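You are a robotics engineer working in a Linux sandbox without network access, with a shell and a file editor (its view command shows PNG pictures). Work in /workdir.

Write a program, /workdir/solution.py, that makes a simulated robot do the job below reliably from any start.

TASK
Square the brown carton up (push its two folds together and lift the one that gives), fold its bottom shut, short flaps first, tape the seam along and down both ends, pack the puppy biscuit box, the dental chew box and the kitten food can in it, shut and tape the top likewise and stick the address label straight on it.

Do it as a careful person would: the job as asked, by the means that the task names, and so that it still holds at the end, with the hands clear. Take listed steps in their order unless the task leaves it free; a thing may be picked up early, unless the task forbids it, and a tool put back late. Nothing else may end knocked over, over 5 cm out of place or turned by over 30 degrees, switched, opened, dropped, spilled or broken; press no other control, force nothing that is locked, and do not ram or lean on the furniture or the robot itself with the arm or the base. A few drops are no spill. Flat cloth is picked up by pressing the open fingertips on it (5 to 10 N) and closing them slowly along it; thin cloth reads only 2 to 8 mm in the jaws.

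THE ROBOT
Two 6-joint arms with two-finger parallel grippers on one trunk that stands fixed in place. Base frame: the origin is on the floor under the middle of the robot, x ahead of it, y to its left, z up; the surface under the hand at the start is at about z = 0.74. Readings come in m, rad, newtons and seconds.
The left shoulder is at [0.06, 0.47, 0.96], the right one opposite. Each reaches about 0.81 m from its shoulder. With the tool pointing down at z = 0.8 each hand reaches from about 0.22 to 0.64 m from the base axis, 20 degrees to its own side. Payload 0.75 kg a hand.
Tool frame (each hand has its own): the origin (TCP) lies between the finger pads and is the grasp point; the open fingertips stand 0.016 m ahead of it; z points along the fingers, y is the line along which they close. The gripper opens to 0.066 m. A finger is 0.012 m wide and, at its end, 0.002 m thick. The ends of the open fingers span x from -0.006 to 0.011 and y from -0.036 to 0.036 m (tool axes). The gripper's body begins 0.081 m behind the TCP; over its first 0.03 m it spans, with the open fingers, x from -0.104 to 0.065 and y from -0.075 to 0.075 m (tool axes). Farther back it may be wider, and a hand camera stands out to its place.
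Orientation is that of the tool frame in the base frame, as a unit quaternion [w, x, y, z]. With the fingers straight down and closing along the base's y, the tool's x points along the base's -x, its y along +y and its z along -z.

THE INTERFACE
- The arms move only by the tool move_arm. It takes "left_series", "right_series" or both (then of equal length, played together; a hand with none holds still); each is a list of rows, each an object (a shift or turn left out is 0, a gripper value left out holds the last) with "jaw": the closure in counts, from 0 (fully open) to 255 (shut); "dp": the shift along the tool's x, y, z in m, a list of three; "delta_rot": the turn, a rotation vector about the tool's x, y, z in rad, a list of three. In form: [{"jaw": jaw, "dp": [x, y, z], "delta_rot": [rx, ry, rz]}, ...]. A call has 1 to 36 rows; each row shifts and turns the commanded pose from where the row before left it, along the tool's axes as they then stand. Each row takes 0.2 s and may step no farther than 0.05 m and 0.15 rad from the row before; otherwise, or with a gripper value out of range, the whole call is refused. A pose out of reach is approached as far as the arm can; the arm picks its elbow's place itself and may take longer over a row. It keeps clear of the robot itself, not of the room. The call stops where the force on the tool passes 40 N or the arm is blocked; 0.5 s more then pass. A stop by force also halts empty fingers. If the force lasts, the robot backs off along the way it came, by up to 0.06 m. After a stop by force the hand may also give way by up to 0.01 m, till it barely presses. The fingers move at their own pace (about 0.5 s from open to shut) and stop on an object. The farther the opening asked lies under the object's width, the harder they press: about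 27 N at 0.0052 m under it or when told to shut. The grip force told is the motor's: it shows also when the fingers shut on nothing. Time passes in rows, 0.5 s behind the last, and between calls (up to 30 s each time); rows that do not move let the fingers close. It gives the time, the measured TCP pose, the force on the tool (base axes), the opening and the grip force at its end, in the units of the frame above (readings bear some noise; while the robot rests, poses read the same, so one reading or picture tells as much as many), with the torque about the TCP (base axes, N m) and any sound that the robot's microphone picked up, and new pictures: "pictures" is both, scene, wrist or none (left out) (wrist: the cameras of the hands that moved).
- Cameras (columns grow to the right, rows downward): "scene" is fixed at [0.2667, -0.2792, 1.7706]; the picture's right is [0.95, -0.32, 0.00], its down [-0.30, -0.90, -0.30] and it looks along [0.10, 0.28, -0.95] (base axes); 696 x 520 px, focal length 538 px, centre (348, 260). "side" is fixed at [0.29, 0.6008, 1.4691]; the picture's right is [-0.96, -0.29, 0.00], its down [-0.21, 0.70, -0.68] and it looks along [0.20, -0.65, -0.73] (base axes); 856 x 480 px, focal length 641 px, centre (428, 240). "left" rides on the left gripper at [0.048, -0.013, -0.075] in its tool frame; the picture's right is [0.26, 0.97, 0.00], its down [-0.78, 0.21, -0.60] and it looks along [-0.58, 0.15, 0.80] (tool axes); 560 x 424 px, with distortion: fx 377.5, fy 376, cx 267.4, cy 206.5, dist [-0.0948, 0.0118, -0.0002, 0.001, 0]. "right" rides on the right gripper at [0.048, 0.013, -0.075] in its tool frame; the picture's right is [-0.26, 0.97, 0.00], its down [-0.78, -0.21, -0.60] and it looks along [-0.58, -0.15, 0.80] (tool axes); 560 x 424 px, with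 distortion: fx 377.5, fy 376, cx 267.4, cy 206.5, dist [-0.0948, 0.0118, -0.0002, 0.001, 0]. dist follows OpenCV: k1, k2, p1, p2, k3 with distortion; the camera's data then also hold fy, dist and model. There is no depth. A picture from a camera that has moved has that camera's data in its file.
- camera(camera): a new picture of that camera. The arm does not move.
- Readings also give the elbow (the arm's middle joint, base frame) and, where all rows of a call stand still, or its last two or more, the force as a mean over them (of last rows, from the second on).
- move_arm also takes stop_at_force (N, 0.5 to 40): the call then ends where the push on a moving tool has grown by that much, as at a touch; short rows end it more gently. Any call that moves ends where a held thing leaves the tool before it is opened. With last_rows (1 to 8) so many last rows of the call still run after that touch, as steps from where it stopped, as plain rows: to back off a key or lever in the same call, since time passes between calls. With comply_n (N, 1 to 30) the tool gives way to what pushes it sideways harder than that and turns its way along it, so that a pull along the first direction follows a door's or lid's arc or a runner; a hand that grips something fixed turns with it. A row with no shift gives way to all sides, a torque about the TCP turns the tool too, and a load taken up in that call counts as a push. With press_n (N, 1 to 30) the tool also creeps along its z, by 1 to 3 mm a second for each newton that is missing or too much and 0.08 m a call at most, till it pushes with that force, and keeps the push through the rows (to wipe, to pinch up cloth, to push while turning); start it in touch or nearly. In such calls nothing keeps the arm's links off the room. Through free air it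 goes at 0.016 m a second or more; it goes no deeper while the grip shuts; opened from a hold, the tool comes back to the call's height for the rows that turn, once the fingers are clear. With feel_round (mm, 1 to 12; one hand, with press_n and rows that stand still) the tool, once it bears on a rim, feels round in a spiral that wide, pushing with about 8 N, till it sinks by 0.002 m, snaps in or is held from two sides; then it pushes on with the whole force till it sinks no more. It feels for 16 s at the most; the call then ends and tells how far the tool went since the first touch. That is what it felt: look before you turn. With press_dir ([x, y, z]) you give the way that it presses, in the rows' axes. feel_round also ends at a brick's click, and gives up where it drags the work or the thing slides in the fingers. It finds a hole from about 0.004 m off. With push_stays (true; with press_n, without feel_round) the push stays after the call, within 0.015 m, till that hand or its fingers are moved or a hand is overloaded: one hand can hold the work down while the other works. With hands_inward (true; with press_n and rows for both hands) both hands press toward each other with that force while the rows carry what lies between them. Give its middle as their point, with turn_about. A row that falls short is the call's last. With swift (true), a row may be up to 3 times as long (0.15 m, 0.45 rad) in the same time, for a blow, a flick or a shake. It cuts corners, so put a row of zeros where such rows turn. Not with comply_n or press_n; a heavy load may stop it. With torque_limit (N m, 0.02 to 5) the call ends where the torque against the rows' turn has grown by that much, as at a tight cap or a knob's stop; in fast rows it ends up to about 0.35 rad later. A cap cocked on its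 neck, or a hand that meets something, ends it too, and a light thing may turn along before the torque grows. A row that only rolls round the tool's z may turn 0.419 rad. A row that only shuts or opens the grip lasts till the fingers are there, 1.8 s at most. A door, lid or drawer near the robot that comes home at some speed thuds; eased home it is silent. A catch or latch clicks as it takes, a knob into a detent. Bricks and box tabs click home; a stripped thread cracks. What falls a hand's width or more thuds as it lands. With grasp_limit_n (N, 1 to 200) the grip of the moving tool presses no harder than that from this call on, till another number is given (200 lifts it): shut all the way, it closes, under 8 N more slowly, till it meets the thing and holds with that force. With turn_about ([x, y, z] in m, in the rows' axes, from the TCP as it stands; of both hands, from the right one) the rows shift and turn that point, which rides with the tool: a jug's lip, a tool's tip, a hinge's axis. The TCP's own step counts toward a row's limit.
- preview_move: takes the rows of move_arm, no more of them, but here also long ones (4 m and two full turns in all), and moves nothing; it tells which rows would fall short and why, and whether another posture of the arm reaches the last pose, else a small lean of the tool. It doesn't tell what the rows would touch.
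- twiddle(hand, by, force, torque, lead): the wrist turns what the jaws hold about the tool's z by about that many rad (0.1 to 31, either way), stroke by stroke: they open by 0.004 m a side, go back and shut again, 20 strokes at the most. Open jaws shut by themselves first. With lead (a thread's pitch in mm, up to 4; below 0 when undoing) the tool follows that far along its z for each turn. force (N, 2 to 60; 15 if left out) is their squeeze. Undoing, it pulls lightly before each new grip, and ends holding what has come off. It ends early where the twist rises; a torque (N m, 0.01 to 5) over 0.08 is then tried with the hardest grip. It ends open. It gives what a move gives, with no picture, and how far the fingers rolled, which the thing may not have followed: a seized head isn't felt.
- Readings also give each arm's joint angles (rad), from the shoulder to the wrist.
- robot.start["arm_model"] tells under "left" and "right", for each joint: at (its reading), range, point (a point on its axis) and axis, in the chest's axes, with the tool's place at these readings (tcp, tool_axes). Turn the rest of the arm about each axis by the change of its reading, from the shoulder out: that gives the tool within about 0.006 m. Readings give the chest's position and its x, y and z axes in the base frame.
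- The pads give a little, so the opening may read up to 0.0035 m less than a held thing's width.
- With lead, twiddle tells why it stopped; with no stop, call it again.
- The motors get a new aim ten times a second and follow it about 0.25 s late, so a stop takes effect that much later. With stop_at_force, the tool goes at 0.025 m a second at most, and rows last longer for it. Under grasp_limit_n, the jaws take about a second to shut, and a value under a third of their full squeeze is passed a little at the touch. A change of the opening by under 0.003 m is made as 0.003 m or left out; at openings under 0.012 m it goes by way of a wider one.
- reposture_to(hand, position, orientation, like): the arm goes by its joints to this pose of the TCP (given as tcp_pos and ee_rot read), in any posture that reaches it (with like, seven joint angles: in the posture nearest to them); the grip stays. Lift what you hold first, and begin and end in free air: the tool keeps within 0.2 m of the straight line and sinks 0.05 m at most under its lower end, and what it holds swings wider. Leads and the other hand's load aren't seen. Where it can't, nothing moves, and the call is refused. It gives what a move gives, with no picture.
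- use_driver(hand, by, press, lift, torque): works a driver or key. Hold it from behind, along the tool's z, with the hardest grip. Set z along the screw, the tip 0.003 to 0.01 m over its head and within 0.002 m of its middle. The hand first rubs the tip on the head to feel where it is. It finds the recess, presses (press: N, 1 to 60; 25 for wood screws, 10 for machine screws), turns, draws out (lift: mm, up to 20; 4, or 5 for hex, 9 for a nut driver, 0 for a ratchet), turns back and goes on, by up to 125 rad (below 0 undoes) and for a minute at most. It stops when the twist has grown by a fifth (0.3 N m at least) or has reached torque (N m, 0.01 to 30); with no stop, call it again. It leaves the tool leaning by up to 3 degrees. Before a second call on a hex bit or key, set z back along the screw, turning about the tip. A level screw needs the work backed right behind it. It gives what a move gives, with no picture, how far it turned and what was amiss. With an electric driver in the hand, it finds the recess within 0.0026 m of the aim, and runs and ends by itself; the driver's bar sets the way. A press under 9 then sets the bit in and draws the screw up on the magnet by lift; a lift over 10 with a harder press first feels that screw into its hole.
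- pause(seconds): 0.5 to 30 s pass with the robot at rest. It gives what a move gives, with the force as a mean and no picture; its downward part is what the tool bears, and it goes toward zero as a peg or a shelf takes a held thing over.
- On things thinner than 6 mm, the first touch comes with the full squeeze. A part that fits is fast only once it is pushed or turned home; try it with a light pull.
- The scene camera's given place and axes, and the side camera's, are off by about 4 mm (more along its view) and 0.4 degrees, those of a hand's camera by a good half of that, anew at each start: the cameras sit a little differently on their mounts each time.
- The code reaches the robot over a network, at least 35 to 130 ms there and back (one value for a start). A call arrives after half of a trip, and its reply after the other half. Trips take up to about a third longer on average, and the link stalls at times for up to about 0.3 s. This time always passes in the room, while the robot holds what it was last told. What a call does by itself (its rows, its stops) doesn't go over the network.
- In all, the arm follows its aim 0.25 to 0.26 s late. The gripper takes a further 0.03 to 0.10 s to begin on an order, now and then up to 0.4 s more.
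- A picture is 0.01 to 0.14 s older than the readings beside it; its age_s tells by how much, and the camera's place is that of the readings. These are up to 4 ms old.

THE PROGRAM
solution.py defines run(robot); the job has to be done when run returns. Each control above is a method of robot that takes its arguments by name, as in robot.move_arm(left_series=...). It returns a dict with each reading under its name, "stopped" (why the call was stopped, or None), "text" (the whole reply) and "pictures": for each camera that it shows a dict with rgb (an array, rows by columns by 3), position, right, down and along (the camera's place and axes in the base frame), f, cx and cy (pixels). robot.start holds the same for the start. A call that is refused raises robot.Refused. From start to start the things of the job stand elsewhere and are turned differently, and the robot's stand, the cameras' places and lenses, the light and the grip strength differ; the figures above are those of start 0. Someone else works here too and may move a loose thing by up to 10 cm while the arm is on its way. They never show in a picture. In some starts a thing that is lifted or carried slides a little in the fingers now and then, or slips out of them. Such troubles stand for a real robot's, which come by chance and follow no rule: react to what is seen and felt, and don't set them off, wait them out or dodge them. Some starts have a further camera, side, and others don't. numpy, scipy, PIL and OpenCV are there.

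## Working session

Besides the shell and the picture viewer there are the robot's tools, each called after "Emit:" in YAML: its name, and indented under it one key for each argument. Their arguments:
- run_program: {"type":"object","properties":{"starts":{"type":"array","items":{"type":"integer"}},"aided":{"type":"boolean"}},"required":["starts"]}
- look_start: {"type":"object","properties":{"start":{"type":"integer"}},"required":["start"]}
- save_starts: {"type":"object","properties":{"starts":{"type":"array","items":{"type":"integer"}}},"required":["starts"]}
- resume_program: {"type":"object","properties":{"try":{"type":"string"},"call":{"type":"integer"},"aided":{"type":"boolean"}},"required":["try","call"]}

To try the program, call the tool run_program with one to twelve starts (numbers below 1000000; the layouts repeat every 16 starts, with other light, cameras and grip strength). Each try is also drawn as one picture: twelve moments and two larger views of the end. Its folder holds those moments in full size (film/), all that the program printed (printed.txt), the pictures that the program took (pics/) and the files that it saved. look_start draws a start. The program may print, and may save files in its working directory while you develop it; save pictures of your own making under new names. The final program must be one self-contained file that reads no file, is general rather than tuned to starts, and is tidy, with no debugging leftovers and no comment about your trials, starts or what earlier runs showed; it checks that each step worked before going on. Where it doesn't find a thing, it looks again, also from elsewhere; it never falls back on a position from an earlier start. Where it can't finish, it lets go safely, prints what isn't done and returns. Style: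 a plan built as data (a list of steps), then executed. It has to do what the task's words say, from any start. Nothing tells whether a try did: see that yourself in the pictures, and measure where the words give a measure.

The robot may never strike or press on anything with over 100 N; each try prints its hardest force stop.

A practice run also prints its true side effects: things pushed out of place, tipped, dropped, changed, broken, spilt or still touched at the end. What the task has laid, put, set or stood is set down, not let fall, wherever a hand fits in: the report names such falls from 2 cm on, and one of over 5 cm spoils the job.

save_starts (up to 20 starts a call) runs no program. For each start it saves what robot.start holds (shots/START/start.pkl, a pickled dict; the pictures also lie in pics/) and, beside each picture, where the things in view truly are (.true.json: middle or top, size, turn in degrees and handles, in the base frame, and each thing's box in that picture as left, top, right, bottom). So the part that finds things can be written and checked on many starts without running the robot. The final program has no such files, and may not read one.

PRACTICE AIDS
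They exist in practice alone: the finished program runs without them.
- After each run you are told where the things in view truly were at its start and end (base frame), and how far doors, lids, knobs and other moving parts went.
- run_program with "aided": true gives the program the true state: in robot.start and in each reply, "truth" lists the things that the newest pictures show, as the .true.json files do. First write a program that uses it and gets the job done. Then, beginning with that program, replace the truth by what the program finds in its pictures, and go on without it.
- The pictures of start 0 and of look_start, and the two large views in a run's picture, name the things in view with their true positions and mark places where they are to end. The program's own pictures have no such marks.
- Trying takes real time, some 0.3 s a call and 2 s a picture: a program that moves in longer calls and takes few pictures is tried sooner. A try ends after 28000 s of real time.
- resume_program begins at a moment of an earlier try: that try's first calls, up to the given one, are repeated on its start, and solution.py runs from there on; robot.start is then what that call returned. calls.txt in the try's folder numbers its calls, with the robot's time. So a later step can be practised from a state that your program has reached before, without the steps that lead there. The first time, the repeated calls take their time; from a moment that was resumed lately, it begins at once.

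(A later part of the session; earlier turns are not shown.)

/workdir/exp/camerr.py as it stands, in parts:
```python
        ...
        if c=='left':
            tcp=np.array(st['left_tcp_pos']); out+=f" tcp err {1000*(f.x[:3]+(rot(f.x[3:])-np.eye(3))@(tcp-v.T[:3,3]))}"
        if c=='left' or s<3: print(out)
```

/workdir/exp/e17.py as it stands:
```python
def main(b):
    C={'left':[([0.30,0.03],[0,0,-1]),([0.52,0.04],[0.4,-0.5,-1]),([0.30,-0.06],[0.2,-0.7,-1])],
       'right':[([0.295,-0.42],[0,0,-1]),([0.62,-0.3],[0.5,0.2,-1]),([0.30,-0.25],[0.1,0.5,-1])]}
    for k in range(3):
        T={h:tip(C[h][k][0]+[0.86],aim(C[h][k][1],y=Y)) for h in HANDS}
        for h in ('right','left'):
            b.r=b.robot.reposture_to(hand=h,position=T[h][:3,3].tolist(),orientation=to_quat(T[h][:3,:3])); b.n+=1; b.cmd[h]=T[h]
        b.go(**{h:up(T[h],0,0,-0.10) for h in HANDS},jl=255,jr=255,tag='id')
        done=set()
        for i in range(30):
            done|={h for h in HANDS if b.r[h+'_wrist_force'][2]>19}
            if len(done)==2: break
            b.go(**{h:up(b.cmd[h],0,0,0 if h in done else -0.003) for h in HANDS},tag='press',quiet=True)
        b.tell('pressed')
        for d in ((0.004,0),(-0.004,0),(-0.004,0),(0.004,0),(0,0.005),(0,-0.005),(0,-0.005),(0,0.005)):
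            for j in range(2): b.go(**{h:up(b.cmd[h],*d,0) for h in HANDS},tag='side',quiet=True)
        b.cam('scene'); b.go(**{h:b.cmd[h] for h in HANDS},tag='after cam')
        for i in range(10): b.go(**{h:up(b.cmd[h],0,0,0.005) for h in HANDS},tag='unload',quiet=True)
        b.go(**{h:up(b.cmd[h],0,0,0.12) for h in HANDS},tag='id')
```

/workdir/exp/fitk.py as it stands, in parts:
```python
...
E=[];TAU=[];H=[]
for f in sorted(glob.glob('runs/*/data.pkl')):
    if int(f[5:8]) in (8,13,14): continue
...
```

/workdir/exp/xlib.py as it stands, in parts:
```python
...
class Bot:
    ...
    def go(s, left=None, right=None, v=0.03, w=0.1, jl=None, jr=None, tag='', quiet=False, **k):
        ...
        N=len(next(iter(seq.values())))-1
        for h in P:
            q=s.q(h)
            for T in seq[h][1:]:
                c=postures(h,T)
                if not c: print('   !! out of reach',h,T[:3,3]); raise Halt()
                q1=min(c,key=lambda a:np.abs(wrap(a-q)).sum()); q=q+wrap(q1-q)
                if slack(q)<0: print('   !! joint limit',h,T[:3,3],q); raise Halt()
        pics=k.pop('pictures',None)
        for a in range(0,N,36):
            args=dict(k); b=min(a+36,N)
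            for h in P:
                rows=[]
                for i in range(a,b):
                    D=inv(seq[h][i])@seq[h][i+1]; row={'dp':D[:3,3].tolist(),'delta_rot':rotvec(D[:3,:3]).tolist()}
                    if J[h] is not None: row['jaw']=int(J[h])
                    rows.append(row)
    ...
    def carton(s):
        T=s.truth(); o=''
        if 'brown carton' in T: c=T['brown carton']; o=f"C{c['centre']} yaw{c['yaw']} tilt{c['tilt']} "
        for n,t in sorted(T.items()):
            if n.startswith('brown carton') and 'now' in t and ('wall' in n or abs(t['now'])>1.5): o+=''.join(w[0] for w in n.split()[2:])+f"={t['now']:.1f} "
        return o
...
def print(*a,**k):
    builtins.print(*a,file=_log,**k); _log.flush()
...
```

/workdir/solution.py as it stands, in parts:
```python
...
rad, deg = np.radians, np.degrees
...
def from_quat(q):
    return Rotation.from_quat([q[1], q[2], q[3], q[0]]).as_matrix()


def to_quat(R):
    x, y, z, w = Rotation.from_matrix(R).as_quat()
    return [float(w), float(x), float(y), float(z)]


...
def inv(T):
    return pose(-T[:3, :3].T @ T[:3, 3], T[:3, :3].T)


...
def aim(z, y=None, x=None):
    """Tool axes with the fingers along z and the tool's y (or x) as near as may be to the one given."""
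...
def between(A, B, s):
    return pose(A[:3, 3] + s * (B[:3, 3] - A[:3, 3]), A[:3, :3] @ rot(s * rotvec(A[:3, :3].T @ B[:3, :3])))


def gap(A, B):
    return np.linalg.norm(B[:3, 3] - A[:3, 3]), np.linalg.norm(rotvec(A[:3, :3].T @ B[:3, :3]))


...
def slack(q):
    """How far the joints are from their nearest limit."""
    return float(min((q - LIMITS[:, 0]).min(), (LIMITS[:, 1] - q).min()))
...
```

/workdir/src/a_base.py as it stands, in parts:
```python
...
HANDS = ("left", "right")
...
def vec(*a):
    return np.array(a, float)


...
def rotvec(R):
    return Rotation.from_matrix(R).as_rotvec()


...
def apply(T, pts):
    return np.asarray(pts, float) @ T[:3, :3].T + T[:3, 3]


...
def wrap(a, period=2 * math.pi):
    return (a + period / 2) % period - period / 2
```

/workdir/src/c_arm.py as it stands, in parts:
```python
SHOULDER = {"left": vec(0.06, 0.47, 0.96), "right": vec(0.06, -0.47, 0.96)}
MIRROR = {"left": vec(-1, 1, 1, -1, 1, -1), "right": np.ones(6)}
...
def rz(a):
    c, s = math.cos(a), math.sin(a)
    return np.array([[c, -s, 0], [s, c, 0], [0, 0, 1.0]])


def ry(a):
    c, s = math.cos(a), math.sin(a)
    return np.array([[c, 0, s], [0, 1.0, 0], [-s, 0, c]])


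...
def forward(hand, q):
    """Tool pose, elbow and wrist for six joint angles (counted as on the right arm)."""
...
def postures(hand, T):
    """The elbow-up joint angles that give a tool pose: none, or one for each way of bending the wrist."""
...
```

```bash
cd /workdir; python3 - <<'EOF'
import pickle
exec(open('src/a_base.py').read()); exec(open('src/c_arm.py').read())
np.set_printoptions(suppress=True,precision=1,linewidth=200)
def jac(h,q):
    T=forward(h,q)[0]; J=np.zeros((6,6))
    for i in range(6):
        d=np.zeros(6); d[i]=1e-5; U=forward(h,q+d)[0]
        J[:3,i]=(U[:3,3]-T[:3,3])/1e-5; J[3:,i]=rotvec(U[:3,:3]@T[:3,:3].T)/1e-5
    return J
D=pickle.load(open('runs/020_start0/data.pkl','rb'))
for h,lo,hi in (('right',0,24),('left',0,16),('left',44,76)):
  print(h)
  for e in D:
    if not lo<=e['n']<=hi: continue
    r=e['r']; q=np.array(r[h+'_joint angles'])[[0,1,3,4,5,6]]*MIRROR[h]
    E=min(postures(h,e['cmd'][h]),key=lambda a:np.abs(wrap(a-q)).sum())-q
    tau=-jac(h,q).T@np.r_[r[h+'_wrist_force'],r[h+'_moment']]
    print(e['n'],e['tag'],'z',r[h+'_tcp_pos'][2],'e',1000*(r[h+'_tcp_pos']-e['cmd'][h][:3,3]),'F',np.array(r[h+'_wrist_force']),'E',1000*E[:5],'tau',tau[:5])
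EOF
```

```text
right
3 id z 0.776 e [-1.3  0.3  0. ] F [0.8 0.8 1.5] E [-1.4 -1.  -0.1 -3.  -2.3] tau [-0.2  0.5  0.6 -0.   0.2]
4 press z 0.7725 e [-0.9  0.1 -0.5] F [0.3 0.9 1.6] E [ 0.6 -2.9  0.5 -5.  -1. ] tau [-0.2  0.4  0.4 -0.1  0. ]
5 press z 0.7691 e [-1.4  0.1 -0.9] F [1.1 1.  1.4] E [ 0.6 -4.7  1.  -5.  -1.8] tau [-0.2  0.5  0.7 -0.   0.2]
6 press z 0.7661 e [-1.4 -0.2 -0.9] F [-0.7 -0.6  0.9] E [ 0.6 -4.4  1.4 -5.  -1.4] tau [ 0.1  0.  -0.3  0.  -0.2]
7 press z 0.7625 e [-1.7 -0.2 -1.5] F [-0.4  0.4  1.9] E [ 0.6 -8.   1.6 -5.  -0. ] tau [-0.1  0.4  0.  -0.  -0.1]
8 press z 0.7602 e [-0.9  0.  -0.8] F [1.6 0.3 1.5] E [ 1.6 -4.6 -0.3 -5.   1.4] tau [0.  0.7 0.9 0.  0.3]
9 press z 0.7571 e [-1.3 -0.2 -0.9] F [0.  0.8 2.2] E [ 1.6 -4.1 -0.3 -5.  -1.1] tau [-0.2  0.5  0.3 -0.  -0. ]
10 press z 0.7555 e [-1.3 -0.4  0.5] F [-1.3 -0.3 12. ] E [ 1.6  1.5 -0.5 -5.  -4.4] tau [ 0.   2.4  0.5 -0.  -0.4]
11 press z 0.7554 e [-1.1 -0.6  3.4] F [-6.  -1.7 28.7] E [  1.6  14.1  -0.8  -5.  -15.8] tau [ 0.1  5.2 -0.3  0.  -1.7]
12 press z 0.7553 e [-1.  -0.6  3.3] F [-4.7 -0.8 29.5] E [  1.6  14.1  -0.8  -5.  -15.8] tau [-0.1  5.7  0.4 -0.  -1.4]
13 press z 0.7553 e [-1.  -0.6  3.3] F [-4.5 -1.6 29.7] E [  3.6  14.1  -0.8  -5.  -13.8] tau [ 0.2  5.7  0.5  0.  -1.4]
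14 press z 0.7553 e [-1.  -0.6  3.3] F [-4.8 -0.7 29.6] E [  3.6  14.1  -0.8  -5.  -13.8] tau [-0.1  5.7  0.4 -0.  -1.4]
15 side z 0.7552 e [-4.8 -0.7  3.2] F [-8.4 -1.4 30.1] E [  0.2  16.2 -10.9  -5.  -14.7] tau [-0.1  5.2 -1.2 -0.1 -2. ]
16 side z 0.755 e [-8.5 -0.5  3. ] F [-12.1  -1.5  34. ] E [ -3.1  19.3 -18.   -7.  -16.7] tau [-0.2  5.6 -2.3 -0.1 -2.6]
17 side z 0.755 e [-4.5 -0.5  3. ] F [-10.1  -1.1  36.6] E [  0.2  13.2  -3.9  -7.  -24.7] tau [-0.2  6.5 -1.2 -0.1 -2.3]
18 side z 0.7551 e [-0.7 -0.4  3.1] F [-6.1 -0.5 31. ] E [  3.6  10.1   4.2  -7.  -22.8] tau [-0.2  5.7 -0.1 -0.1 -1.7]
19 side z 0.7553 e [ 3.  -0.4  3.3] F [-1.7 -0.3 25.1] E [  7.2  10.1   6.3  -7.  -10.8] tau [-0.1  5.3  1.5  0.  -0.7]
20 side z 0.7554 e [ 6.9 -0.3  3.4] F [ 1.2  0.2 20.2] E [10.8  7.2 13.3 -7.  -6.8] tau [-0.   4.8  2.5  0.   0.1]
21 side z 0.7554 e [ 2.9 -0.3  3.4] F [-1.8 -1.  19. ] E [ 7.2 13.1 -0.7 -7.   1.2] tau [ 0.1  4.   1.   0.1 -0.5]
22 side z 0.7553 e [-0.8 -0.3  3.3] F [-4.9 -3.1 24.1] E [ 3.6 16.1 -5.8 -7.  -6.8] tau [ 0.5  4.5 -0.2  0.1 -1.2]
23 side z 0.7553 e [-0.8 -5.3  3.3] F [-4.2 -5.5 26.1] E [21.9 15.8 -7.7 -3.  -6.5] tau [ 0.9  5.   0.1  0.5 -1.2]
24 side z 0.7554 e [ -0.7 -10.2   3.4] F [ -5.6 -13.2  29. ] E [ 39.   15.7  -7.    9.  -14.1] tau [ 2.7  5.  -1.1  1.  -1.9]
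left
3 id z 0.7708 e [-1.   4.3 -5.2] F [ 0.6 -0.2  1.7] E [-1.4 -8.5 -3.6  0.  -4.3] tau [-0.2  0.9  0.6 -0.1  0.1]
4 press z 0.7677 e [-1.4  4.8 -5.3] F [-0.2  0.7  0.1] E [-1.4 -9.8 -5.1  0.  -6.5] tau [-0.  -0.1 -0.3 -0.1 -0.2]
5 press z 0.7637 e [-1.   4.3 -6.3] F [ 0.3 -1.3  0.4] E [ -1.4 -11.   -4.7   0.    1.3] tau [ 0.2  0.4  0.5 -0.   0.2]
6 press z 0.7626 e [-0.3  3.4 -4.4] F [ 0.8 -0.3  0.9] E [-1.4 -7.1 -5.4  0.   2.2] tau [-0.3  0.5  0.4 -0.1  0.1]
7 press z 0.7596 e [-0.5  3.5 -4.4] F [0.4 0.1 2. ] E [-1.4 -6.3 -5.2  0.   1.1] tau [-0.2  1.   0.5 -0.1 -0. ]
8 press z 0.7555 e [-0.9  4.3 -5.5] F [-0.6  0.8  1.4] E [-1.4 -9.3 -5.1  0.   0.1] tau [ 0.1  0.4 -0.1 -0.  -0.2]
9 press z 0.7537 e [-0.6  3.5 -4.3] F [ 0.3 -0.1  0.7] E [-1.4 -6.3 -5.2  0.   1.1] tau [-0.1  0.4  0.2 -0.   0. ]
10 press z 0.7529 e [-0.6  3.8 -2.1] F [-0.6  2.4  6. ] E [-1.4 -2.3 -5.3 -2.  -2.8] tau [-0.3  2.4  0.5 -0.1 -0.5]
11 press z 0.7528 e [-0.4  3.6  0.8] F [-1.7  4.2 11.2] E [-3.4  3.8 -5.5 -2.  -8.7] tau [-0.3  4.5  0.9 -0.1 -1.1]
12 press z 0.7527 e [-0.3  3.6  3.7] F [-3.8  6.7 14.6] E [ -3.4  10.   -5.9  -2.  -14.5] tau [-0.   5.6  0.5  0.1 -1.7]
13 press z 0.7527 e [-0.2  3.6  6.7] F [-3.3  7.  18.8] E [ -3.4  16.2  -6.3  -2.  -18.3] tau [-0.2  7.5  1.4 -0.1 -1.8]
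14 press z 0.7527 e [-0.2  3.6  9.7] F [-4.6 10.1 22.3] E [ -3.4  22.4  -6.9  -2.  -24. ] tau [-0.4  8.6  1.  -0.2 -2.5]
15 side z 0.7526 e [-3.9  3.8  9.6] F [-9.5 15.8 26. ] E [  3.5  25.9 -15.3  -2.  -23.1] tau [ 0.3  9.  -0.7  0.1 -3.9]
16 side z 0.7525 e [-7.7  3.7  9.5] F [-10.5  17.5  28.9] E [  8.5  26.5 -17.9   2.  -30. ] tau [ 0.3 10.  -0.8  0.2 -4.3]
left
46 id z 0.766 e [-3.6  3.5 -7.5] F [-0.5 -0.3  1.2] E [-0.2 -8.6 -5.6 -1.5 -6.4] tau [0.3 0.7 0.3 0.1 0.1]
47 press z 0.7616 e [-3.7  3.8 -8.9] F [-1.9  0.1  0.1] E [-0.2 -9.4 -6.3 -0.3 -4.7] tau [ 0.7 -0.3 -0.5  0.1 -0.3]
48 press z 0.7591 e [-4.4  4.2 -8.4] F [-2.1  0.6  1.9] E [-0.2 -8.2 -7.1 -0.2 -9. ] tau [ 0.6  0.7 -0.1  0.1 -0.3]
49 press z 0.7571 e [-4.   3.8 -7.4] F [-1.4  1.5  2.2] E [-0.2 -7.9 -8.1  0.9 -7.2] tau [-0.   0.9 -0.  -0.  -0.2]
50 press z 0.757 e [-3.8  3.6 -4.5] F [-4.2  4.1  7.2] E [-2.2 -1.6 -9.1  0.9 -8.3] tau [-0.1  3.1  0.3  0.  -0.4]
51 press z 0.7565 e [-3.3  3.5 -2. ] F [-7.6  7.4 11.6] E [ -2.2   3.8  -9.3   1.9 -11.3] tau [-0.1  4.8  0.1  0.  -0.9]
52 press z 0.7565 e [-2.6  2.8  1. ] F [-7.8  8.5 14.3] E [ -2.2   8.2 -10.6   1.8 -11.3] tau [-0.5  6.3  0.8  0.1 -0.7]
53 press z 0.7563 e [-2.1  2.5  3.8] F [-9.3  8.6 16.5] E [ -2.2  12.7 -11.9   3.7 -11.3] tau [ 0.1  7.3  1.   0.1 -0.8]
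54 press z 0.7563 e [-1.4  2.   6.8] F [-11.3  11.2  19.6] E [ -2.2  17.2 -11.4   4.6 -12.1] tau [-0.3  8.5  1.   0.1 -1. ]
55 side z 0.7561 e [-2.5 -0.4  6.6] F [-12.8  10.   19.7] E [ 1.9 18.2 -9.6  4.2 -8.3] tau [ 0.9  8.8  1.2  0.3 -1. ]
56 side z 0.756 e [-4.7 -1.9  6.5] F [-17.1  13.7  20. ] E [  6.9  18.3 -13.1   6.   -6.2] tau [ 0.   8.2 -0.3  0.1 -1.3]
57 side z 0.7561 e [-0.6 -2.   6.6] F [-7.8  6.3 18.1] E [  1.9  11.2   2.4   6.2 -12.3] tau [ 0.5  9.   2.6  0.3 -0.2]
58 side z 0.7563 e [ 2.8 -1.8  6.8] F [-3.2  1.4 14. ] E [-2.2  7.2  7.6  7.6 -4.1] tau [0.8 7.9 3.6 0.3 0.6]
59 side z 0.7565 e [ 6.2 -1.6  7. ] F [ 0.   0.1 12.1] E [-5.3  1.4 14.3  8.1  3.2] tau [-0.   7.5  4.2  0.2  1.1]
60 side z 0.7567 e [ 9.7 -1.3  7.2] F [ 6.6 -4.6  7.3] E [-8.5 -1.2 18.7  7.9 13.6] tau [-0.7  6.3  5.4  0.1  2.2]
61 side z 0.7568 e [ 5.5 -1.3  7.3] F [0.8 0.2 8.6] E [-3.3  7.4  4.3  7.1 13.2] tau [-0.5  5.6  3.3  0.1  1.1]
62 side z 0.7565 e [ 1.7 -1.4  7. ] F [-4.6  3.9 11.9] E [-0.2 10.2 -1.4  6.6  2.9] tau [0.2 6.2 2.1 0.2 0.2]
63 side z 0.7564 e [ 1.8 -6.2  6.9] F [-0.1 -0.5 12.6] E [ 5.2  0.6 16.   1.4 -1.1] tau [0.3 7.8 4.4 0.3 1.2]
64 side z 0.7565 e [  2.1 -10.7   7. ] F [ 4.5 -5.   8.4] E [11.6 -4.7 26.   4.5  6.3] tau [0.3 6.6 5.2 0.4 1.9]
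65 side z 0.7565 e [ 2.  -5.8  7. ] F [ 0.7 -1.3  6.9] E [ 5.2  4.6  7.  11.4 12.9] tau [0.3 4.7 3.  0.3 1. ]
66 side z 0.7565 e [ 2.3 -1.2  7. ] F [-5.   4.8 13.8] E [-2.2  9.2  0.6  9.6  1.9] tau [-0.1  7.2  2.5  0.2  0.3]
67 side z 0.7564 e [2.4 3.4 6.9] F [-11.6  11.2  18.3] E [-7.4 15.  -6.4  7.  -8.8] tau [-0.1  8.   0.8  0.1 -1. ]
68 side z 0.7564 e [4.2 6.4 6.9] F [-12.2  12.3  18.4] E [-12.6  16.2 -10.    4.7  -7. ] tau [-0.5  7.8  0.4  0.  -1.1]
69 side z 0.7564 e [4.3 1.  6.9] F [-7.5  4.4 17.9] E [ -5.4   6.    9.6  -4.  -13.8] tau [0.6 9.  3.  0.1 0.1]
70 side z 0.7565 e [ 3.8 -4.   7. ] F [-0.7 -0.6 13.3] E [ 1.8  2.2 16.6 -2.4 -0.1] tau [0.2 8.1 4.4 0.1 1.2]
72 after cam z 0.7564 e [ 3.7 -3.9  6.9] F [-0.3 -0.5 13.5] E [ 1.8  2.2 14.6 -0.4  1.9] tau [0.  8.4 4.7 0.2 1.4]
73 unload z 0.7566 e [ 3.5 -3.9  2.1] F [ 0.1 -1.9  9. ] E [ 1.8 -7.7 17.   5.8  8. ] tau [0.1 6.2 3.9 0.2 1.5]
74 unload z 0.7567 e [ 2.8 -3.5 -2.8] F [ 4.6 -5.   5.2] E [  1.8 -18.4  17.1   5.9  11.3] tau [0.3 4.7 4.3 0.3 1.7]
75 unload z 0.7569 e [ 1.2 -1.3 -7.6] F [ 5.  -4.7  2.7] E [ -0.2 -22.9  13.9   5.9   8.8] tau [0.  3.2 3.4 0.2 1.5]
76 unload z 0.7568 e [ -0.6   0.7 -12.7] F [ 4.8 -3.3  2. ] E [ -0.2 -26.4   8.4   1.7   7.5] tau [-0.6  2.5  2.8  0.1  1.3]
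```

```bash
cd /workdir; cat > exp/fith.py <<'EOF'
import pickle,glob
exec(open('src/a_base.py').read()); exec(open('src/c_arm.py').read())
np.set_printoptions(suppress=True,precision=3,linewidth=200)
KP=vec(80,225,165,65,85,28)
def chain(h,q):
    T,el,wr=forward(h,q); R2=rz(q[0])@ry(q[1]+q[2])
    ax=np.array([Z,rz(q[0])[:,1],rz(q[0])[:,1],R2[:,2],(R2@rz(q[3]))[:,1],T[:3,2]])
    return T,ax,np.array([SHOULDER[h],SHOULDER[h],el,wr,wr,wr])
def sag(h,q,p):
    T,ax,o=chain(h,q); tau=np.zeros(6)
    for m,pt,n in ((p[0],o[2],2),(p[1],o[3],3),(p[2],apply(T,[p[3],0,-0.1]),6)):
        tau[:n]+=(np.cross(pt-o[:n],-9.81*m*Z)*ax[:n]).sum(1)
    return -tau/KP
S=[]
for s in (0,1):
  D=pickle.load(open(f'runs/019_start{s}/data.pkl','rb'))
  for h in HANDS:
    last=None
    for e in D:
        r=e['r']; q=np.array(r[h+'_joint angles'])[[0,1,3,4,5,6]]*MIRROR[h]
        c=min(postures(h,e['cmd'][h]),key=lambda a:np.abs(wrap(a-q)).sum())
        if e['tag']=='id' and last is not None and last[0]==e['n']-1: S.append((h,q,c-q,q-last[1],s))
        last=(e['n'],q)
def res(p,rep=False):
    o=[]
    for h,q,E,dq,s in S:
        b=sag(h,q,p); m=np.abs(dq)>0.006
        if abs(q[4])<0.4: m[[3,5]]=False
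        r=E-b-np.sign(dq)*(p[4:10]+p[10]*np.abs(b)*vec(0,1,0,0,0,0)+p[11]*np.abs(b)*vec(0,0,1,0,0,0))
        o.append(np.where(m,r,np.nan))
    o=np.array(o)
    if rep: print('rms mrad',1000*np.sqrt(np.nanmean(o**2,0)),'mean',1000*np.nanmean(o,0))
    return 1000*o[~np.isnan(o)]
f=least_squares(res,[0.5,0.3,0.3,0]+[0.004]*6+[0.4,0.4],loss='soft_l1',f_scale=2); print(f.x.round(4).tolist()); res(f.x,True)
EOF
python3 exp/fith.py
```

```text
[1.4653, -0.0573, 0.5564, 0.0007, 0.004, 0.006, 0.0085, 0.002, 0.0017, 0.0048, 0.3145, -0.1423]
rms mrad [2.234 3.786 3.754 4.064 3.758 4.63 ] mean [ 0.071 -1.844  1.093 -0.341 -0.434  0.107]
```

```bash
cd /workdir; cat >> exp/fith.py <<'EOF'
def feats(h,q):
    T,ax,o=chain(h,q); g=lambda pt,i:np.cross(pt-o[i],-Z)@ax[i]
    return {1:[1,g(o[2],1),g(o[3],1)-g(o[2],1),g(T[:3,3],1)-g(o[3],1)],2:[1,g(o[3],2),g(T[:3,3],2)-g(o[3],2)],4:[1,g(T[:3,3],4)],3:[1,g(T[:3,3],3)]}
for i in (1,2,4,3):
  for sg in (1,-1):
    A=[];y=[];G=[]
    for h,q,E,dq,s in S:
        if sg*dq[i]>0.006 and (i!=3 or abs(q[4])>0.4): A.append(feats(h,q)[i]); y.append(1000*E[i]); G.append((h=='left')+2*s)
    A=np.array(A);y=np.array(y);G=np.array(G);k=np.linalg.lstsq(A,y,rcond=None)[0]; r=y-A@k
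    print(i,sg,len(y),k,r.std().round(2),[r[G==g].mean().round(1) for g in range(4)], A.min(0)[1:],A.max(0)[1:])
EOF
python3 exp/fith.py
```

```text
[1.4653, -0.0573, 0.5564, 0.0007, 0.004, 0.006, 0.0085, 0.002, 0.0017, 0.0048, 0.3145, -0.1423]
rms mrad [2.234 3.786 3.754 4.064 3.758 4.63 ] mean [ 0.071 -1.844  1.093 -0.341 -0.434  0.107]
1 1 71 [  2.717 -27.835 -22.573  -3.265] 2.19 [np.float64(0.2), np.float64(-0.1), np.float64(0.0), np.float64(-0.1)] [-0.02   0.236 -0.017] [0.21  0.286 0.138]
1 -1 86 [  20.481  -74.122 -141.351  -33.985] 2.49 [np.float64(-0.5), np.float64(0.7), np.float64(0.9), np.float64(-1.3)] [-0.026  0.243 -0.01 ] [0.209 0.289 0.142]
2 1 86 [ -1.823   6.566 -11.309] 3.31 [np.float64(1.2), np.float64(-1.1), np.float64(0.1), np.float64(0.1)] [ 0.243 -0.016] [0.288 0.137]
2 -1 102 [-11.906 -10.796  -7.01 ] 3.77 [np.float64(-0.2), np.float64(0.9), np.float64(0.1), np.float64(-0.9)] [ 0.239 -0.008] [0.289 0.142]
4 1 141 [  1.022 -26.017] 3.74 [np.float64(-0.5), np.float64(0.4), np.float64(0.0), np.float64(0.0)] [-0.017] [0.133]
4 -1 141 [ -2.656 -22.798] 3.69 [np.float64(-0.2), np.float64(0.6), np.float64(-0.2), np.float64(-0.1)] [-0.01] [0.135]
3 1 128 [  1.531 -51.229] 3.46 [np.float64(0.6), np.float64(-0.3), np.float64(0.2), np.float64(-0.4)] [-0.053] [0.035]
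3 -1 107 [ -2.287 -24.371] 4.62 [np.float64(-0.7), np.float64(-0.6), np.float64(0.2), np.float64(0.8)] [-0.048] [0.038]
```

```bash
cd /workdir; python3 - <<'EOF'
import pickle,glob,json,cv2
print(hasattr(cv2,'SIFT_create'),cv2.__version__)
S=set()
for f in glob.glob('runs/*/data.pkl'):
    for e in pickle.load(open(f,'rb')):
        if e['r']['stopped']:
            import re; S.add(re.sub(r'row \d+ \(\w+','row N (',e['r']['stopped']))
for s in S: print('-',s)
for i in range(16):
    d=pickle.load(open(f'shots/{i}/start.pkl','rb')); t=json.load(open(f'shots/{i}/pics/000_scene.true.json'))['things']
    c=[x for x in t if x['name']=='brown carton']
    print(i,list(d['pictures']),d['chest position'],c and (c[0]['centre'],c[0]['yaw']),d['pictures']['scene']['position'],d['pictures']['scene']['f'],d['pictures']['scene']['rgb'].shape[:2],d['left_tcp_pos'])
print(d.keys())
EOF
```

```text
True 4.12.0
- stopped in row N ( hand): the force on the tool changed by as much as was asked; the commanded pose now lies on the row's line, as far along as the tool got
- stopped in row N ( hand): the force on the tool passed its limit at 44 N (the readings are from after the stop); the commanded pose is now the measured one
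- stopped in row N ( hand): the force on the tool passed its limit at 40 N (the readings are from after the stop); the commanded pose is now the measured one
- stopped in row N ( hand): the force on the tool passed its limit at 42 N (the readings are from after the stop); the commanded pose is now the measured one
- stopped in row N ( hand): the force on the tool passed its limit at 46 N (the readings are from after the stop); the commanded pose is now the measured one
- stopped in row N ( hand): the arm was blocked (hand on something outside); the commanded pose is now the measured one
0 ['scene', 'right', 'left', 'side'] [0.0, 0.0, 0.96] ([0.46, -0.113, 0.742], -90.0) [ 0.2667 -0.2792  1.7706] 537.7 (520, 696) [0.3262, 0.1368, 1.0324]
1 ['scene', 'right', 'left', 'side'] [0.0001, 0.0, 0.96] ([0.46, -0.113, 0.742], -90.0) [-0.0289 -1.2103  1.1945] 714.3 (520, 696) [0.2667, 0.1141, 1.0667]
2 ['scene', 'right', 'left', 'side'] [0.0, 0.0, 0.9602] ([0.412, -0.149, 0.742], -92.0) [ 0.0101 -0.1377  1.7482] 608.3 (520, 696) [0.3445, 0.0753, 0.9893]
3 ['scene', 'right', 'left', 'side'] [-0.0, -0.0001, 0.9598] ([0.373, -0.189, 0.742], -88.0) [0.632  0.0185 1.8081] 454.0 (520, 696) [0.3448, 0.0751, 0.9781]
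4 ['scene', 'right', 'left', 'side'] [0.0001, -0.0001, 0.96] ([0.493, -0.005, 0.742], -84.0) [0.1958 0.0408 1.8118] 579.8 (520, 696) [0.348, 0.3044, 1.0581]
5 ['scene', 'right', 'left', 'side'] [0.0001, -0.0002, 0.9601] ([0.46, -0.113, 0.742], -90.0) [-0.1717  0.5076  1.2767] 714.3 (520, 696) [0.3665, 0.2008, 1.0348]
6 ['scene', 'right', 'left', 'side'] [-0.0001, -0.0, 0.96] ([0.372, -0.172, 0.742], -92.0) [ 0.1419 -0.9083  1.2379] 638.2 (520, 696) [0.2758, 0.0879, 1.0727]
7 ['scene', 'right', 'left', 'side'] [-0.0001, 0.0, 0.96] ([0.444, -0.113, 0.742], -96.0) [0.2943 0.2002 1.768 ] 504.2 (520, 696) [0.3617, 0.2099, 1.0407]
8 ['scene', 'right', 'left', 'side'] [0.0001, -0.0, 0.96] ([0.433, -0.139, 0.742], -71.0) [ 0.1656 -0.9168  1.2915] 657.0 (520, 696) [0.2649, 0.1168, 1.0687]
9 ['scene', 'right', 'left', 'side'] [-0.0002, 0.0, 0.96] ([0.423, -0.127, 0.742], -87.0) [ 0.2816 -0.1874  1.7993] 522.8 (520, 696) [0.3167, 0.1579, 1.0395]
10 ['scene', 'right', 'left', 'side'] [-0.0, -0.0001, 0.96] ([0.441, -0.136, 0.742], -93.0) [ 0.1987 -0.0487  1.768 ] 495.3 (520, 696) [0.2768, 0.0845, 1.0739]
11 ['scene', 'right', 'left', 'side'] [0.0001, 0.0001, 0.9601] ([0.369, -0.159, 0.742], -76.0) [ 0.0691 -0.9655  1.1898] 712.9 (520, 696) [0.3354, 0.1117, 0.9805]
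12 ['scene', 'right', 'left', 'side'] [-0.0001, -0.0001, 0.96] ([0.435, -0.103, 0.742], -69.0) [-0.336  -0.5747  1.3091] 622.9 (520, 696) [0.3145, 0.1616, 1.0385]
13 ['scene', 'right', 'left', 'side'] [-0.0002, -0.0001, 0.9599] ([0.404, -0.143, 0.742], -89.0) [0.15   0.0983 1.7705] 536.6 (520, 696) [0.3778, 0.1782, 0.9819]
14 ['scene', 'right', 'left', 'side'] [0.0, 0.0002, 0.96] ([0.454, -0.135, 0.742], -78.0) [ 0.2987 -0.1439  1.8224] 593.4 (520, 696) [0.3378, 0.1031, 0.9721]
15 ['scene', 'right', 'left', 'side'] [0.0001, -0.0, 0.9599] ([0.451, -0.134, 0.742], -92.0) [-0.4187  0.7057  1.3718] 714.3 (520, 696) [0.2643, 0.119, 1.0712]
dict_keys(['stopped', 'text', 'time', 'left_tcp_pos', 'left_ee_rot', 'left_wrist_force', 'left_moment', 'left_width', 'left_finger_force', 'left_joint angles', 'left_elbow', 'right_tcp_pos', 'right_ee_rot', 'right_wrist_force', 'right_moment', 'right_width', 'right_finger_force', 'right_joint angles', 'right_elbow', 'chest position', 'chest axes', 'pictures', 'arm_model'])
```

```bash
cd /workdir; cat > src/d_motion.py <<'EOF'


TIP = 0.016
TABLE = 0.74
OPEN, SHUT = 0.066, 0.0
STIFFNESS = vec(80, 225, 165, 65, 85, 28)
FRICTION = vec(4.2, 4.0, 4.0, 2.0, 1.8, 4.8) / 1000
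FRICTION_PER_LOAD = vec(0, 0.48, 0.4, 0, 0, 0)
SAG = np.array([[0, 11, 0, 0, 0, 0], [0, 24, 19, 0, 0, 0], [0, 19, 9, 35, 24, 0]]) / 1000


class Failure(Exception):
    """A step could not be done."""


def tip(point, R):
    """The tool pose with axes R whose fingertips are at the point."""
    return pose(np.asarray(point, float) - TIP * R[:, 2], R)


def shifted(T, by):
    return pose(T[:3, 3] + by, T[:3, :3])


def levers(hand, q):
    """The tool pose and a function that gives the joint torques of a force at a point."""
    T, elbow, wrist = forward(hand, q)
    level, fore = rz(q[0])[:, 1], rz(q[0]) @ ry(q[1] + q[2])
    axes = np.array([Z, level, level, fore[:, 2], (fore @ rz(q[3]))[:, 1], T[:3, 2]])
    pivots = np.array([SHOULDER[hand], SHOULDER[hand], elbow, wrist, wrist, wrist])
    return T, (elbow, wrist, T[:3, 3]), lambda point, force: (np.cross(point - pivots, force) * axes).sum(1)


class Arm:
    """One soft arm. It leads each wanted pose by the sag and the friction of its joints, and by the wanted push."""

    def __init__(self, hand, reading):
        self.hand = hand
        self.zero, self.flex, self.play = np.zeros((3, 6))
        self.way, self.trim = np.zeros((2, 6))
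        self.push, self.load, self.opening = np.zeros(3), (0.0, np.zeros(3)), OPEN
        self.read(reading)
        self.sent = self.read_pose
        self.stay()

    def read(self, reading):
        h = self.hand
        self.read_pose = pose(reading[h + "_tcp_pos"], from_quat(reading[h + "_ee_rot"]))
        self.joints = np.array(reading[h + "_joint angles"])[[0, 1, 3, 4, 5, 6]] * MIRROR[h]
        self.force, self.width = np.array(reading[h + "_wrist_force"]), reading[h + "_width"]

    def weight_lag(self, q):
        T, points, torque = levers(self.hand, q)
        lag = sum(sag * torque(point, Z) for sag, point in zip(SAG, points))
        return lag + torque(apply(T, self.load[1]), 9.81 * self.load[0] * Z) / STIFFNESS

    def error(self, q):
        """How far the joints truly stand from their readings."""
        lag = self.weight_lag(q)
        return self.zero - self.flex * lag - self.play * np.tanh(lag / 0.0005)

    @property
    def pose(self):
        return forward(self.hand, self.joints + self.error(self.joints))[0]

    @property
    def tip(self):
        return apply(self.pose, TIP * Z)

    def stay(self):
        """Want the pose that the arm has now."""
        self.q, self.goal, self.push = self.joints + self.error(self.joints), self.pose, np.zeros(3)

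    def follow(self, T, q):
        """The joint angles for a pose, going on from q."""
        near = [q + wrap(p - q) for p in postures(self.hand, T)]
        near = min(near, key=lambda p: np.abs(p - q).sum()) if near else None
        if near is None or slack(near) < 0.01:
            raise Failure(f"the {self.hand} arm cannot reach {T[:3, 3].round(3)}")
        return near

    def lead(self, q, way, push):
        """The pose to command so that the joints come to q and the fingertips push as wanted."""
        T, _, torque = levers(self.hand, q)
        lag = self.weight_lag(q)
        lag = lag + way * (FRICTION + FRICTION_PER_LOAD * np.abs(lag)) + torque(apply(T, TIP * Z), push) / STIFFNESS
        return forward(self.hand, q - self.error(q) + lag + self.trim)[0]

    def track(self, stations):
        """The arm's states (goal, q, way, push, sent) along a list of (pose, push)."""
        states, q, way = [], self.q, self.way
        for T, push in stations:
            q, last = self.follow(T, q), q
            way = np.clip(way + (q - last) / 0.002, -1, 1)
            states.append((T, q, way, push, self.lead(q, way, push)))
        return states


class Robot:
    """Both arms and the cameras."""

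    def __init__(self, link):
        self.link, self.reading = link, link.start
        self.arm = {hand: Arm(hand, link.start) for hand in HANDS}
        self.left, self.right = self.arm["left"], self.arm["right"]

    def take(self, reading):
        self.reading = reading
        for arm in self.arm.values():
            arm.read(reading)

    def move(self, left=(), right=(), push=None, jaws=None, speed=0.025, turn=0.1, **options):
        """Take the hands through their poses together. push and jaws give a hand its push (N) and its opening (m).

        Both hands get rows in every call, since an idle one would let its push go. Returns why it stopped, or None.
        """
        paths = {h: [self.arm[h].goal] + ([p] if isinstance(p, np.ndarray) else list(p))
                 for h, p in zip(HANDS, (left, right))}
        legs = max(2, *map(len, paths.values()))
        paths = {h: p + p[-1:] * (legs - len(p)) for h, p in paths.items()}
        pushes = {h: (a.push, np.asarray((push or {}).get(h, a.push), float)) for h, a in self.arm.items()}
        stations = {h: [] for h in HANDS}
        for leg in range(legs - 1):
            gaps = [gap(p[leg], p[leg + 1]) for p in paths.values()]
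            rows = max(max(d / speed, a / turn) for d, a in gaps)
            if leg == 0:
                rows = max(rows, *(np.linalg.norm(b - a) / 4 for a, b in pushes.values()))
            rows = max(1, math.ceil(rows - 1e-6))
            for s in np.arange(1, rows + 1) / rows:
                for h, (a, b) in pushes.items():
                    stations[h].append((between(paths[h][leg], paths[h][leg + 1], s), b if leg else a + s * (b - a)))
        states = {h: self.arm[h].track(stations[h]) for h in HANDS}
        for hand, opening in (jaws or {}).items():
            self.arm[hand].opening = opening
        for first in range(0, len(states["left"]), 36):
            stopped = self.play({h: s[first:first + 36] for h, s in states.items()}, options)
            if stopped:
                return stopped
        return None

    def play(self, states, options):
        series = {}
        for hand, arm in self.arm.items():
            poses = [arm.sent] + [state[-1] for state in states[hand]]
            steps = [inv(A) @ B for A, B in zip(poses, poses[1:])]
            jaw = int(round(255 * (1 - arm.opening / OPEN)))
            series[hand + "_series"] = [{"jaw": jaw, "dp": D[:3, 3].round(7).tolist(),
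                                         "delta_rot": rotvec(D[:3, :3]).round(7).tolist()} for D in steps]
        self.take(self.link.move_arm(**series, **options))
        stopped = self.reading["stopped"] or ("fell short" if "approached as far" in self.reading["text"] else None)
        for hand, arm in self.arm.items():
            if stopped:
                arm.sent = arm.read_pose
                arm.stay()
            else:
                arm.goal, arm.q, arm.way, arm.push, arm.sent = states[hand][-1]
        return stopped

    def settle(self, *hands, within=0.001):
        """In free air: trim away what the joints still lack of their goal."""
        for _ in range(3):
            off = [self.arm[h] for h in hands if gap(self.arm[h].pose, self.arm[h].goal)[0] > within]
            if not off:
                return
            for arm in off:
                lack = arm.q - arm.joints - arm.error(arm.joints)
                arm.trim += lack
                arm.way = np.where(np.abs(lack) > 0.0016, np.sign(lack), arm.way)
            self.move()

    def anchor(self, hand, T=None):
        """In free air: go to a pose by the joints, after which the commanded pose is known exactly."""
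        arm = self.arm[hand]
        T = arm.goal if T is None else T
        q = arm.follow(T, arm.q)
        arm.way, arm.trim, arm.push = np.clip(arm.way + (q - arm.q) / 0.002, -1, 1), np.zeros(6), np.zeros(3)
        sent = arm.lead(q, arm.way, arm.push)
        like = np.insert(q * MIRROR[hand], 2, 0.0).tolist()
        self.take(self.link.reposture_to(hand=hand, position=sent[:3, 3].tolist(), orientation=to_quat(sent[:3, :3]),
                                         like=like))
        arm.goal, arm.q, arm.sent = T, q, sent
EOF
cat > exp/ylib.py <<'EOF'

np.set_printoptions(suppress=True, precision=3, linewidth=200)
import pickle, builtins
_log=open('log.txt','w')
def print(*a,**k):
    builtins.print(*a,file=_log,**k); _log.flush()
STATE=[]
class Link:
    def __init__(s,robot): s._r=robot; s.start=robot.start; s.n=N0; s.Refused=robot.Refused; s.last=robot.start
    def __getattr__(s,name):
        f=getattr(s._r,name)
        def call(**k):
            r=f(**k); s.n+=1
            if 'truth' in r and name!='camera': s.last=r
            for l in r['text'].split('\n'):
                if name!='camera' and ':' in l and not any(w in l.split(':')[0] for w in ('time','tcp_pos','ee_rot','wrist_force','moment','width','finger_force','joint angles','elbow','chest','allow a turn','stops so far','mean force','truth')): print('   TXT',s.n,l[:170])
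            return r
        return call
class Bot(Robot):
    def __init__(s,robot):
        Robot.__init__(s,Link(robot))
        if STATE0:
            for h in HANDS: s.arm[h].__dict__.update(STATE0[h]); s.arm[h].read(robot.start)
            s.mem=STATE0.get('mem',{})
        else: s.mem={}
    def dump(s):
        STATE.append((s.link.n,{**{h:dict(s.arm[h].__dict__) for h in HANDS},'mem':s.mem})); STATE[-1]=pickle.loads(pickle.dumps(STATE[-1])); pickle.dump(STATE,open('state.pkl','wb'))
    def play(s,*a):
        r=Robot.play(s,*a); s.dump(); return r
    def anchor(s,*a):
        Robot.anchor(s,*a); s.dump()
    def go(s,tag=None,**k):
        r=s.move(**k)
        if tag is not None: s.tell(tag,[h for h in HANDS if h in k or np.any(s.arm[h].push) or h in k.get('jaws',{})])
        return r
    def tell(s,tag,hs=HANDS):
        print(f"[{s.link.n}] {tag} t={s.reading['time']}", s.carton())
        for h in hs:
            a=s.arm[h]; M=a.pose; T=a.goal
            print(f"      {h[0]} tip{a.tip} e{np.round(1000*(M[:3,3]-T[:3,3]))} r{np.round(deg(rotvec(M[:3,:3]@T[:3,:3].T)),1)} F{a.force} w{a.width}")
    def truth(s): return {t['name']:t for t in s.link.last.get('truth',[])}
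    def carton(s):
        T=s.truth(); o=''
        if 'brown carton' in T: c=T['brown carton']; o=f"C{c['centre']} yaw{c['yaw']} tilt{c['tilt']} "
        for n,t in sorted(T.items()):
            if n.startswith('brown carton') and 'now' in t and ('wall' in n or abs(t['now'])>1.5): o+=''.join(w[0] for w in n.split()[2:])+f"={t['now']:.1f} "
        return o
    def cam(s,*cs):
        for c in cs: r=s.link.camera(camera=c)
        return r
    def wait(s,t,tag='wait'):
        for i in range(int(t/7.2)+1):
            s.move(left=[s.left.goal]*max(1,min(36,int((t-7.2*i)/0.2))))
        s.tell(tag,())
def up(T,*d): return shifted(T,vec(*d))
def mount(h):
    s=1 if h=='left' else -1
    u,_,vt=np.linalg.svd(np.array([[0.2588*s,0.9659,0],[-0.776,0.208*s,-0.596],[-0.5757,0.1543*s,0.803]]).T)
    return pose([0.048,-0.013*s,-0.075],u@vt)
def jpath(arm,T):
    "poses along a straight line in joint space"
    c=[q for q in postures(arm.hand,T) if slack(q)>0.02]
    if not c: raise Failure(f'no posture {arm.hand} {T[:3,3]}')
    q1=min(c,key=lambda q:np.abs(q-arm.q).sum()); n=int(np.abs(q1-arm.q).max()/0.06)+1
    return [forward(arm.hand,arm.q+(q1-arm.q)*i/n)[0] for i in range(1,n)]+[T]
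def run(robot):
    try: main(Bot(robot))
    except Failure as e: print('FAIL',e)
EOF
cat > mk.sh <<'EOF'
#!/bin/sh
# mk.sh exp [run call]
cd /workdir; cat src/[a-w]_*.py > solution.py
python3 - "$2" "$3" >> solution.py <<'PY'
import sys,pickle,glob,base64
if sys.argv[1]:
    g=sys.argv[1]; g=g if '_' in g else '%03d_*'%int(g)
    d=pickle.load(open(glob.glob('runs/'+g)[0]+'/state.pkl','rb'))
    e=[e for e in d if e[0]<=int(sys.argv[2])][-1]
    print('import pickle,base64; STATE0=pickle.loads(base64.b64decode(%r)); N0=%s'%(base64.b64encode(pickle.dumps(e[1])),sys.argv[2]))
else: print('STATE0=None; N0=0')
PY
cat exp/ylib.py exp/$1.py >> solution.py; python3 -m py_compile solution.py
EOF
cat > exp/e18.py <<'EOF'
def main(b):
    rng=np.random.default_rng(3); out=[]
    def snap(c):
        p=b.cam(c)['pictures'][c]; out.append(dict(cam=c,pic=p,q=b.arm[c].joints.copy() if c in HANDS else None,way=b.arm[c].way.copy() if c in HANDS else None))
    park={'left':pose([0.25,0.40,1.02],aim(-Z,y=Y)),'right':pose([0.25,-0.45,1.02],aim(-Z,y=Y))}
    for h in HANDS: b.anchor(h,park[h])
    b.tell('park'); snap('scene'); snap('side')
    for h in HANDS:
        a=b.arm[h]; k=0; sg=1 if h=='left' else -1
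        while k<16:
            eye=vec(rng.uniform(0.28,0.5),sg*rng.uniform(-0.02 if sg>0 else 0.1,0.42),rng.uniform(0.98,1.12))
            at=vec(rng.uniform(0.36,0.52),rng.uniform(-0.25,0.2) if sg>0 else rng.uniform(-0.4,0.1),0.74)
            T=pose(eye,aim(at-eye,x=[0.01,1,0.02])@rz(rng.uniform(0,6.3)))@inv(mount(h))
            c=[q for q in postures(h,T) if slack(q)>0.25 and q[4]>0.25 and abs(q[3])<1.9]
            if not c or T[2,3]<0.92 or T[2,2]>-0.5 or forward(h,c[0])[2][0]<0.24: continue
            P=[forward(h,a.q+(c[0]-a.q)*s)[0] for s in np.linspace(0,1,int(np.abs(c[0]-a.q).max()/0.06)+2)[1:]]
            if min(p[2,3] for p in P)<0.91 or max(p[0,3] for p in P)>0.56: continue
            if b.go(**{h:P},speed=0.03,tag='view'): b.anchor(h)
            snap(h); k+=1
        b.go(**{h:jpath(a,park[h])})
    pickle.dump(out,open('views.pkl','wb'))
EOF
./mk.sh e18
```

```text
(no output)
```

Emit:
run_program:
  starts: [0,6]
  aided: true

```text
start 0: the program ran to its end; ended at 282 s after 90 calls; force stops 0; side effects: none; picture: runs/021_start0/film.png
truly, at the start (base frame, m): brown carton middle [0.46, -0.113, 0.742], turned -90.0 degrees; puppy biscuit box middle [0.445, 0.137, 0.759], turned -86.0 degrees; brown carton inside top [0.415, -0.113, 0.828], turned -90.0 degrees; dental chew box middle [0.316, 0.192, 0.756], turned 68.0 degrees; kitten food can middle [0.369, 0.095, 0.759], turned -88.0 degrees; address label middle [0.575, 0.147, 0.815], turned -90.0 degrees; brown carton left bottom flap middle [0.37, -0.077, 0.749], turned to 0.0 degrees (shut 90.0, open 0.0); brown carton front bottom flap middle [0.366, -0.113, 0.742], turned to 0.0 degrees (shut 90.0, open 0.0); brown carton left wall middle [0.46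, -0.077, 0.749], turned to 2.0 degrees (shut 90.0, open 0.0); orange ball middle [0.327, 0.301, 0.762], turned -90.0 degrees; brown carton back bottom flap middle [0.366, -0.282, 0.752], turned to 0.0 degrees (shut 90.0, open 0.0); blue ball middle [0.389, 0.301, 0.762], turned -90.0 degrees; brown carton back wall middle [0.46, -0.282, 0.752], turned to 178.0 degrees (shut 90.0, open 0.0); brown carton left top flap middle [0.55, -0.077, 0.749], turned to 0.0 degrees (shut 90.0, open 0.0); brown carton front top flap middle [0.554, -0.113, 0.742], turned to 0.0 degrees (shut 90.0, open 0.0); thumb nut middle [0.47, 0.27, 0.747], turned -90.0 degrees
truly, at the end (base frame, m): brown carton middle [0.46, -0.113, 0.742], turned -90.0 degrees; puppy biscuit box middle [0.445, 0.137, 0.759], turned -86.0 degrees; brown carton inside top [0.415, -0.113, 0.828], turned -90.0 degrees; dental chew box middle [0.316, 0.192, 0.756], turned 68.0 degrees; kitten food can middle [0.369, 0.095, 0.759], turned -88.0 degrees; address label middle [0.575, 0.147, 0.815], turned -90.0 degrees; green ball middle [0.327, 0.363, 0.762], turned -90.0 degrees; orange ball middle [0.327, 0.301, 0.762], turned -90.0 degrees; yellow ball middle [0.389, 0.363, 0.762], turned -90.0 degrees; ball stand middle [0.358, 0.332, 0.744], turned -90.0 degrees; blue ball middle [0.389, 0.301, 0.762], turned -90.0 degrees; orange track middle [0.372, 0.492, 0.75], turned -90.0 degrees; brown carton right bottom flap middle [0.37, -0.318, 0.745], turned to -0.0 degrees (shut 90.0, open 0.0); brown carton back bottom flap middle [0.366, -0.282, 0.752], turned to 0.0 degrees (shut 90.0, open 0.0); red tape gun middle [0.474, -0.515, 0.769], turned 5.0 degrees; thumb nut middle [0.47, 0.27, 0.747], turned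 -90.0 degrees
truly, parts that move: brown carton left bottom flap turns from 90 (shut) to 0 (open) degrees: 0 at the start, 0 to 0 on the way, 0 at the end; brown carton front bottom flap turns from 90 (shut) to 0 (open) degrees: 0 at the start, 0 to 0 on the way, 0 at the end; brown carton left wall turns from 90 (shut) to 0 (open) degrees: 2 at the start, 2 to 2 on the way, 2 at the end; brown carton back bottom flap turns from 90 (shut) to 0 (open) degrees: 0 at the start, 0 to 0 on the way, 0 at the end; brown carton back wall turns from 90 (shut) to 0 (open) degrees: 178 at the start, 178 to 178 on the way, 178 at the end; brown carton left top flap turns from 90 (shut) to 0 (open) degrees: 0 at the start, 0 to 0 on the way, 0 at the end; brown carton front top flap turns from 90 (shut) to 0 (open) degrees: 0 at the start, 0 to 0 on the way, 0 at the end; brown carton back top flap turns from 90 (shut) to 0 (open) degrees: 0 at the start, 0 to 0 on the way, 0 at the end

start 6: the program ran to its end; ended at 282 s after 90 calls; force stops 0; side effects: none; picture: runs/021_start6/film.png
truly, at the start (base frame, m): brown carton middle [0.372, -0.172, 0.742], turned -92.0 degrees; puppy biscuit box middle [0.402, 0.034, 0.759], turned -146.0 degrees; brown carton inside top [0.327, -0.17, 0.828], turned -92.0 degrees; dental chew box middle [0.351, 0.153, 0.756], turned 117.0 degrees; kitten food can middle [0.289, 0.048, 0.759], turned -75.0 degrees; address label middle [0.529, 0.061, 0.815], turned -82.0 degrees; brown carton left wall middle [0.373, -0.137, 0.749], turned to 2.0 degrees (shut 90.0, open 0.0); brown carton left top flap middle [0.463, -0.14, 0.749], turned to 0.0 degrees (shut 90.0, open 0.0); brown carton left bottom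 flap middle [0.283, -0.133, 0.749], turned to 0.0 degrees (shut 90.0, open 0.0); brown carton front top flap middle [0.466, -0.175, 0.742], turned to 0.0 degrees (shut 90.0, open 0.0); brown carton front bottom flap middle [0.278, -0.168, 0.742], turned to 0.0 degrees (shut 90.0, open 0.0); brown carton back wall middle [0.366, -0.342, 0.752], turned to 178.0 degrees (shut 90.0, open 0.0); brown carton back top flap middle [0.46, -0.345, 0.752], turned to 0.0 degrees (shut 90.0, open 0.0); brown carton back bottom flap middle [0.272, -0.338, 0.752], turned to 0.0 degrees (shut 90.0, open 0.0); brown carton right wall middle [0.365, -0.377, 0.745], turned to 2.0 degrees (shut 90.0, open 0.0); brown carton right bottom flap middle [0.275, -0.373, 0.745], turned to -0.0 degrees (shut 90.0, open 0.0)
truly, at the end (base frame, m): brown carton middle [0.372, -0.172, 0.742], turned -92.0 degrees; puppy biscuit box middle [0.402, 0.034, 0.759], turned -146.0 degrees; brown carton inside top [0.327, -0.17, 0.828], turned -92.0 degrees; dental chew box middle [0.351, 0.153, 0.756], turned 117.0 degrees; kitten food can middle [0.289, 0.048, 0.759], turned -75.0 degrees; address label middle [0.529, 0.061, 0.815], turned -82.0 degrees; green ball middle [0.277, 0.313, 0.762], turned -90.0 degrees; orange track middle [0.322, 0.442, 0.75], turned -90.0 degrees; yellow ball middle [0.339, 0.313, 0.762], turned -90.0 degrees; brown carton right bottom flap middle [0.275, -0.373, 0.745], turned to -0.0 degrees (shut 90.0, open 0.0); brown carton back bottom flap middle [0.272, -0.338, 0.752], turned to 0.0 degrees (shut 90.0, open 0.0); orange ball middle [0.277, 0.251, 0.762], turned -90.0 degrees; ball stand middle [0.308, 0.282, 0.744], turned -90.0 degrees; brown carton right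 wall middle [0.365, -0.377, 0.745], turned to 2.0 degrees (shut 90.0, open 0.0); blue ball middle [0.339, 0.251, 0.762], turned -90.0 degrees; brown carton back wall middle [0.366, -0.342, 0.752], turned to 178.0 degrees (shut 90.0, open 0.0)
truly, parts that move: brown carton left wall turns from 90 (shut) to 0 (open) degrees: 2 at the start, 2 to 2 on the way, 2 at the end; brown carton left top flap turns from 90 (shut) to 0 (open) degrees: 0 at the start, 0 to 0 on the way, 0 at the end; brown carton left bottom flap turns from 90 (shut) to 0 (open) degrees: 0 at the start, 0 to 0 on the way, 0 at the end; brown carton front top flap turns from 90 (shut) to 0 (open) degrees: 0 at the start, 0 to 0 on the way, 0 at the end; brown carton front bottom flap turns from 90 (shut) to 0 (open) degrees: 0 at the start, 0 to 0 on the way, 0 at the end; brown carton back wall turns from 90 (shut) to 0 (open) degrees: 178 at the start, 178 to 178 on the way, 178 at the end; brown carton back top flap turns from 90 (shut) to 0 (open) degrees: 0 at the start, 0 to 0 on the way, 0 at the end; brown carton back bottom flap turns from 90 (shut) to 0 (open) degrees: 0 at the start, 0 to 0 on the way, 0 at the end
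```

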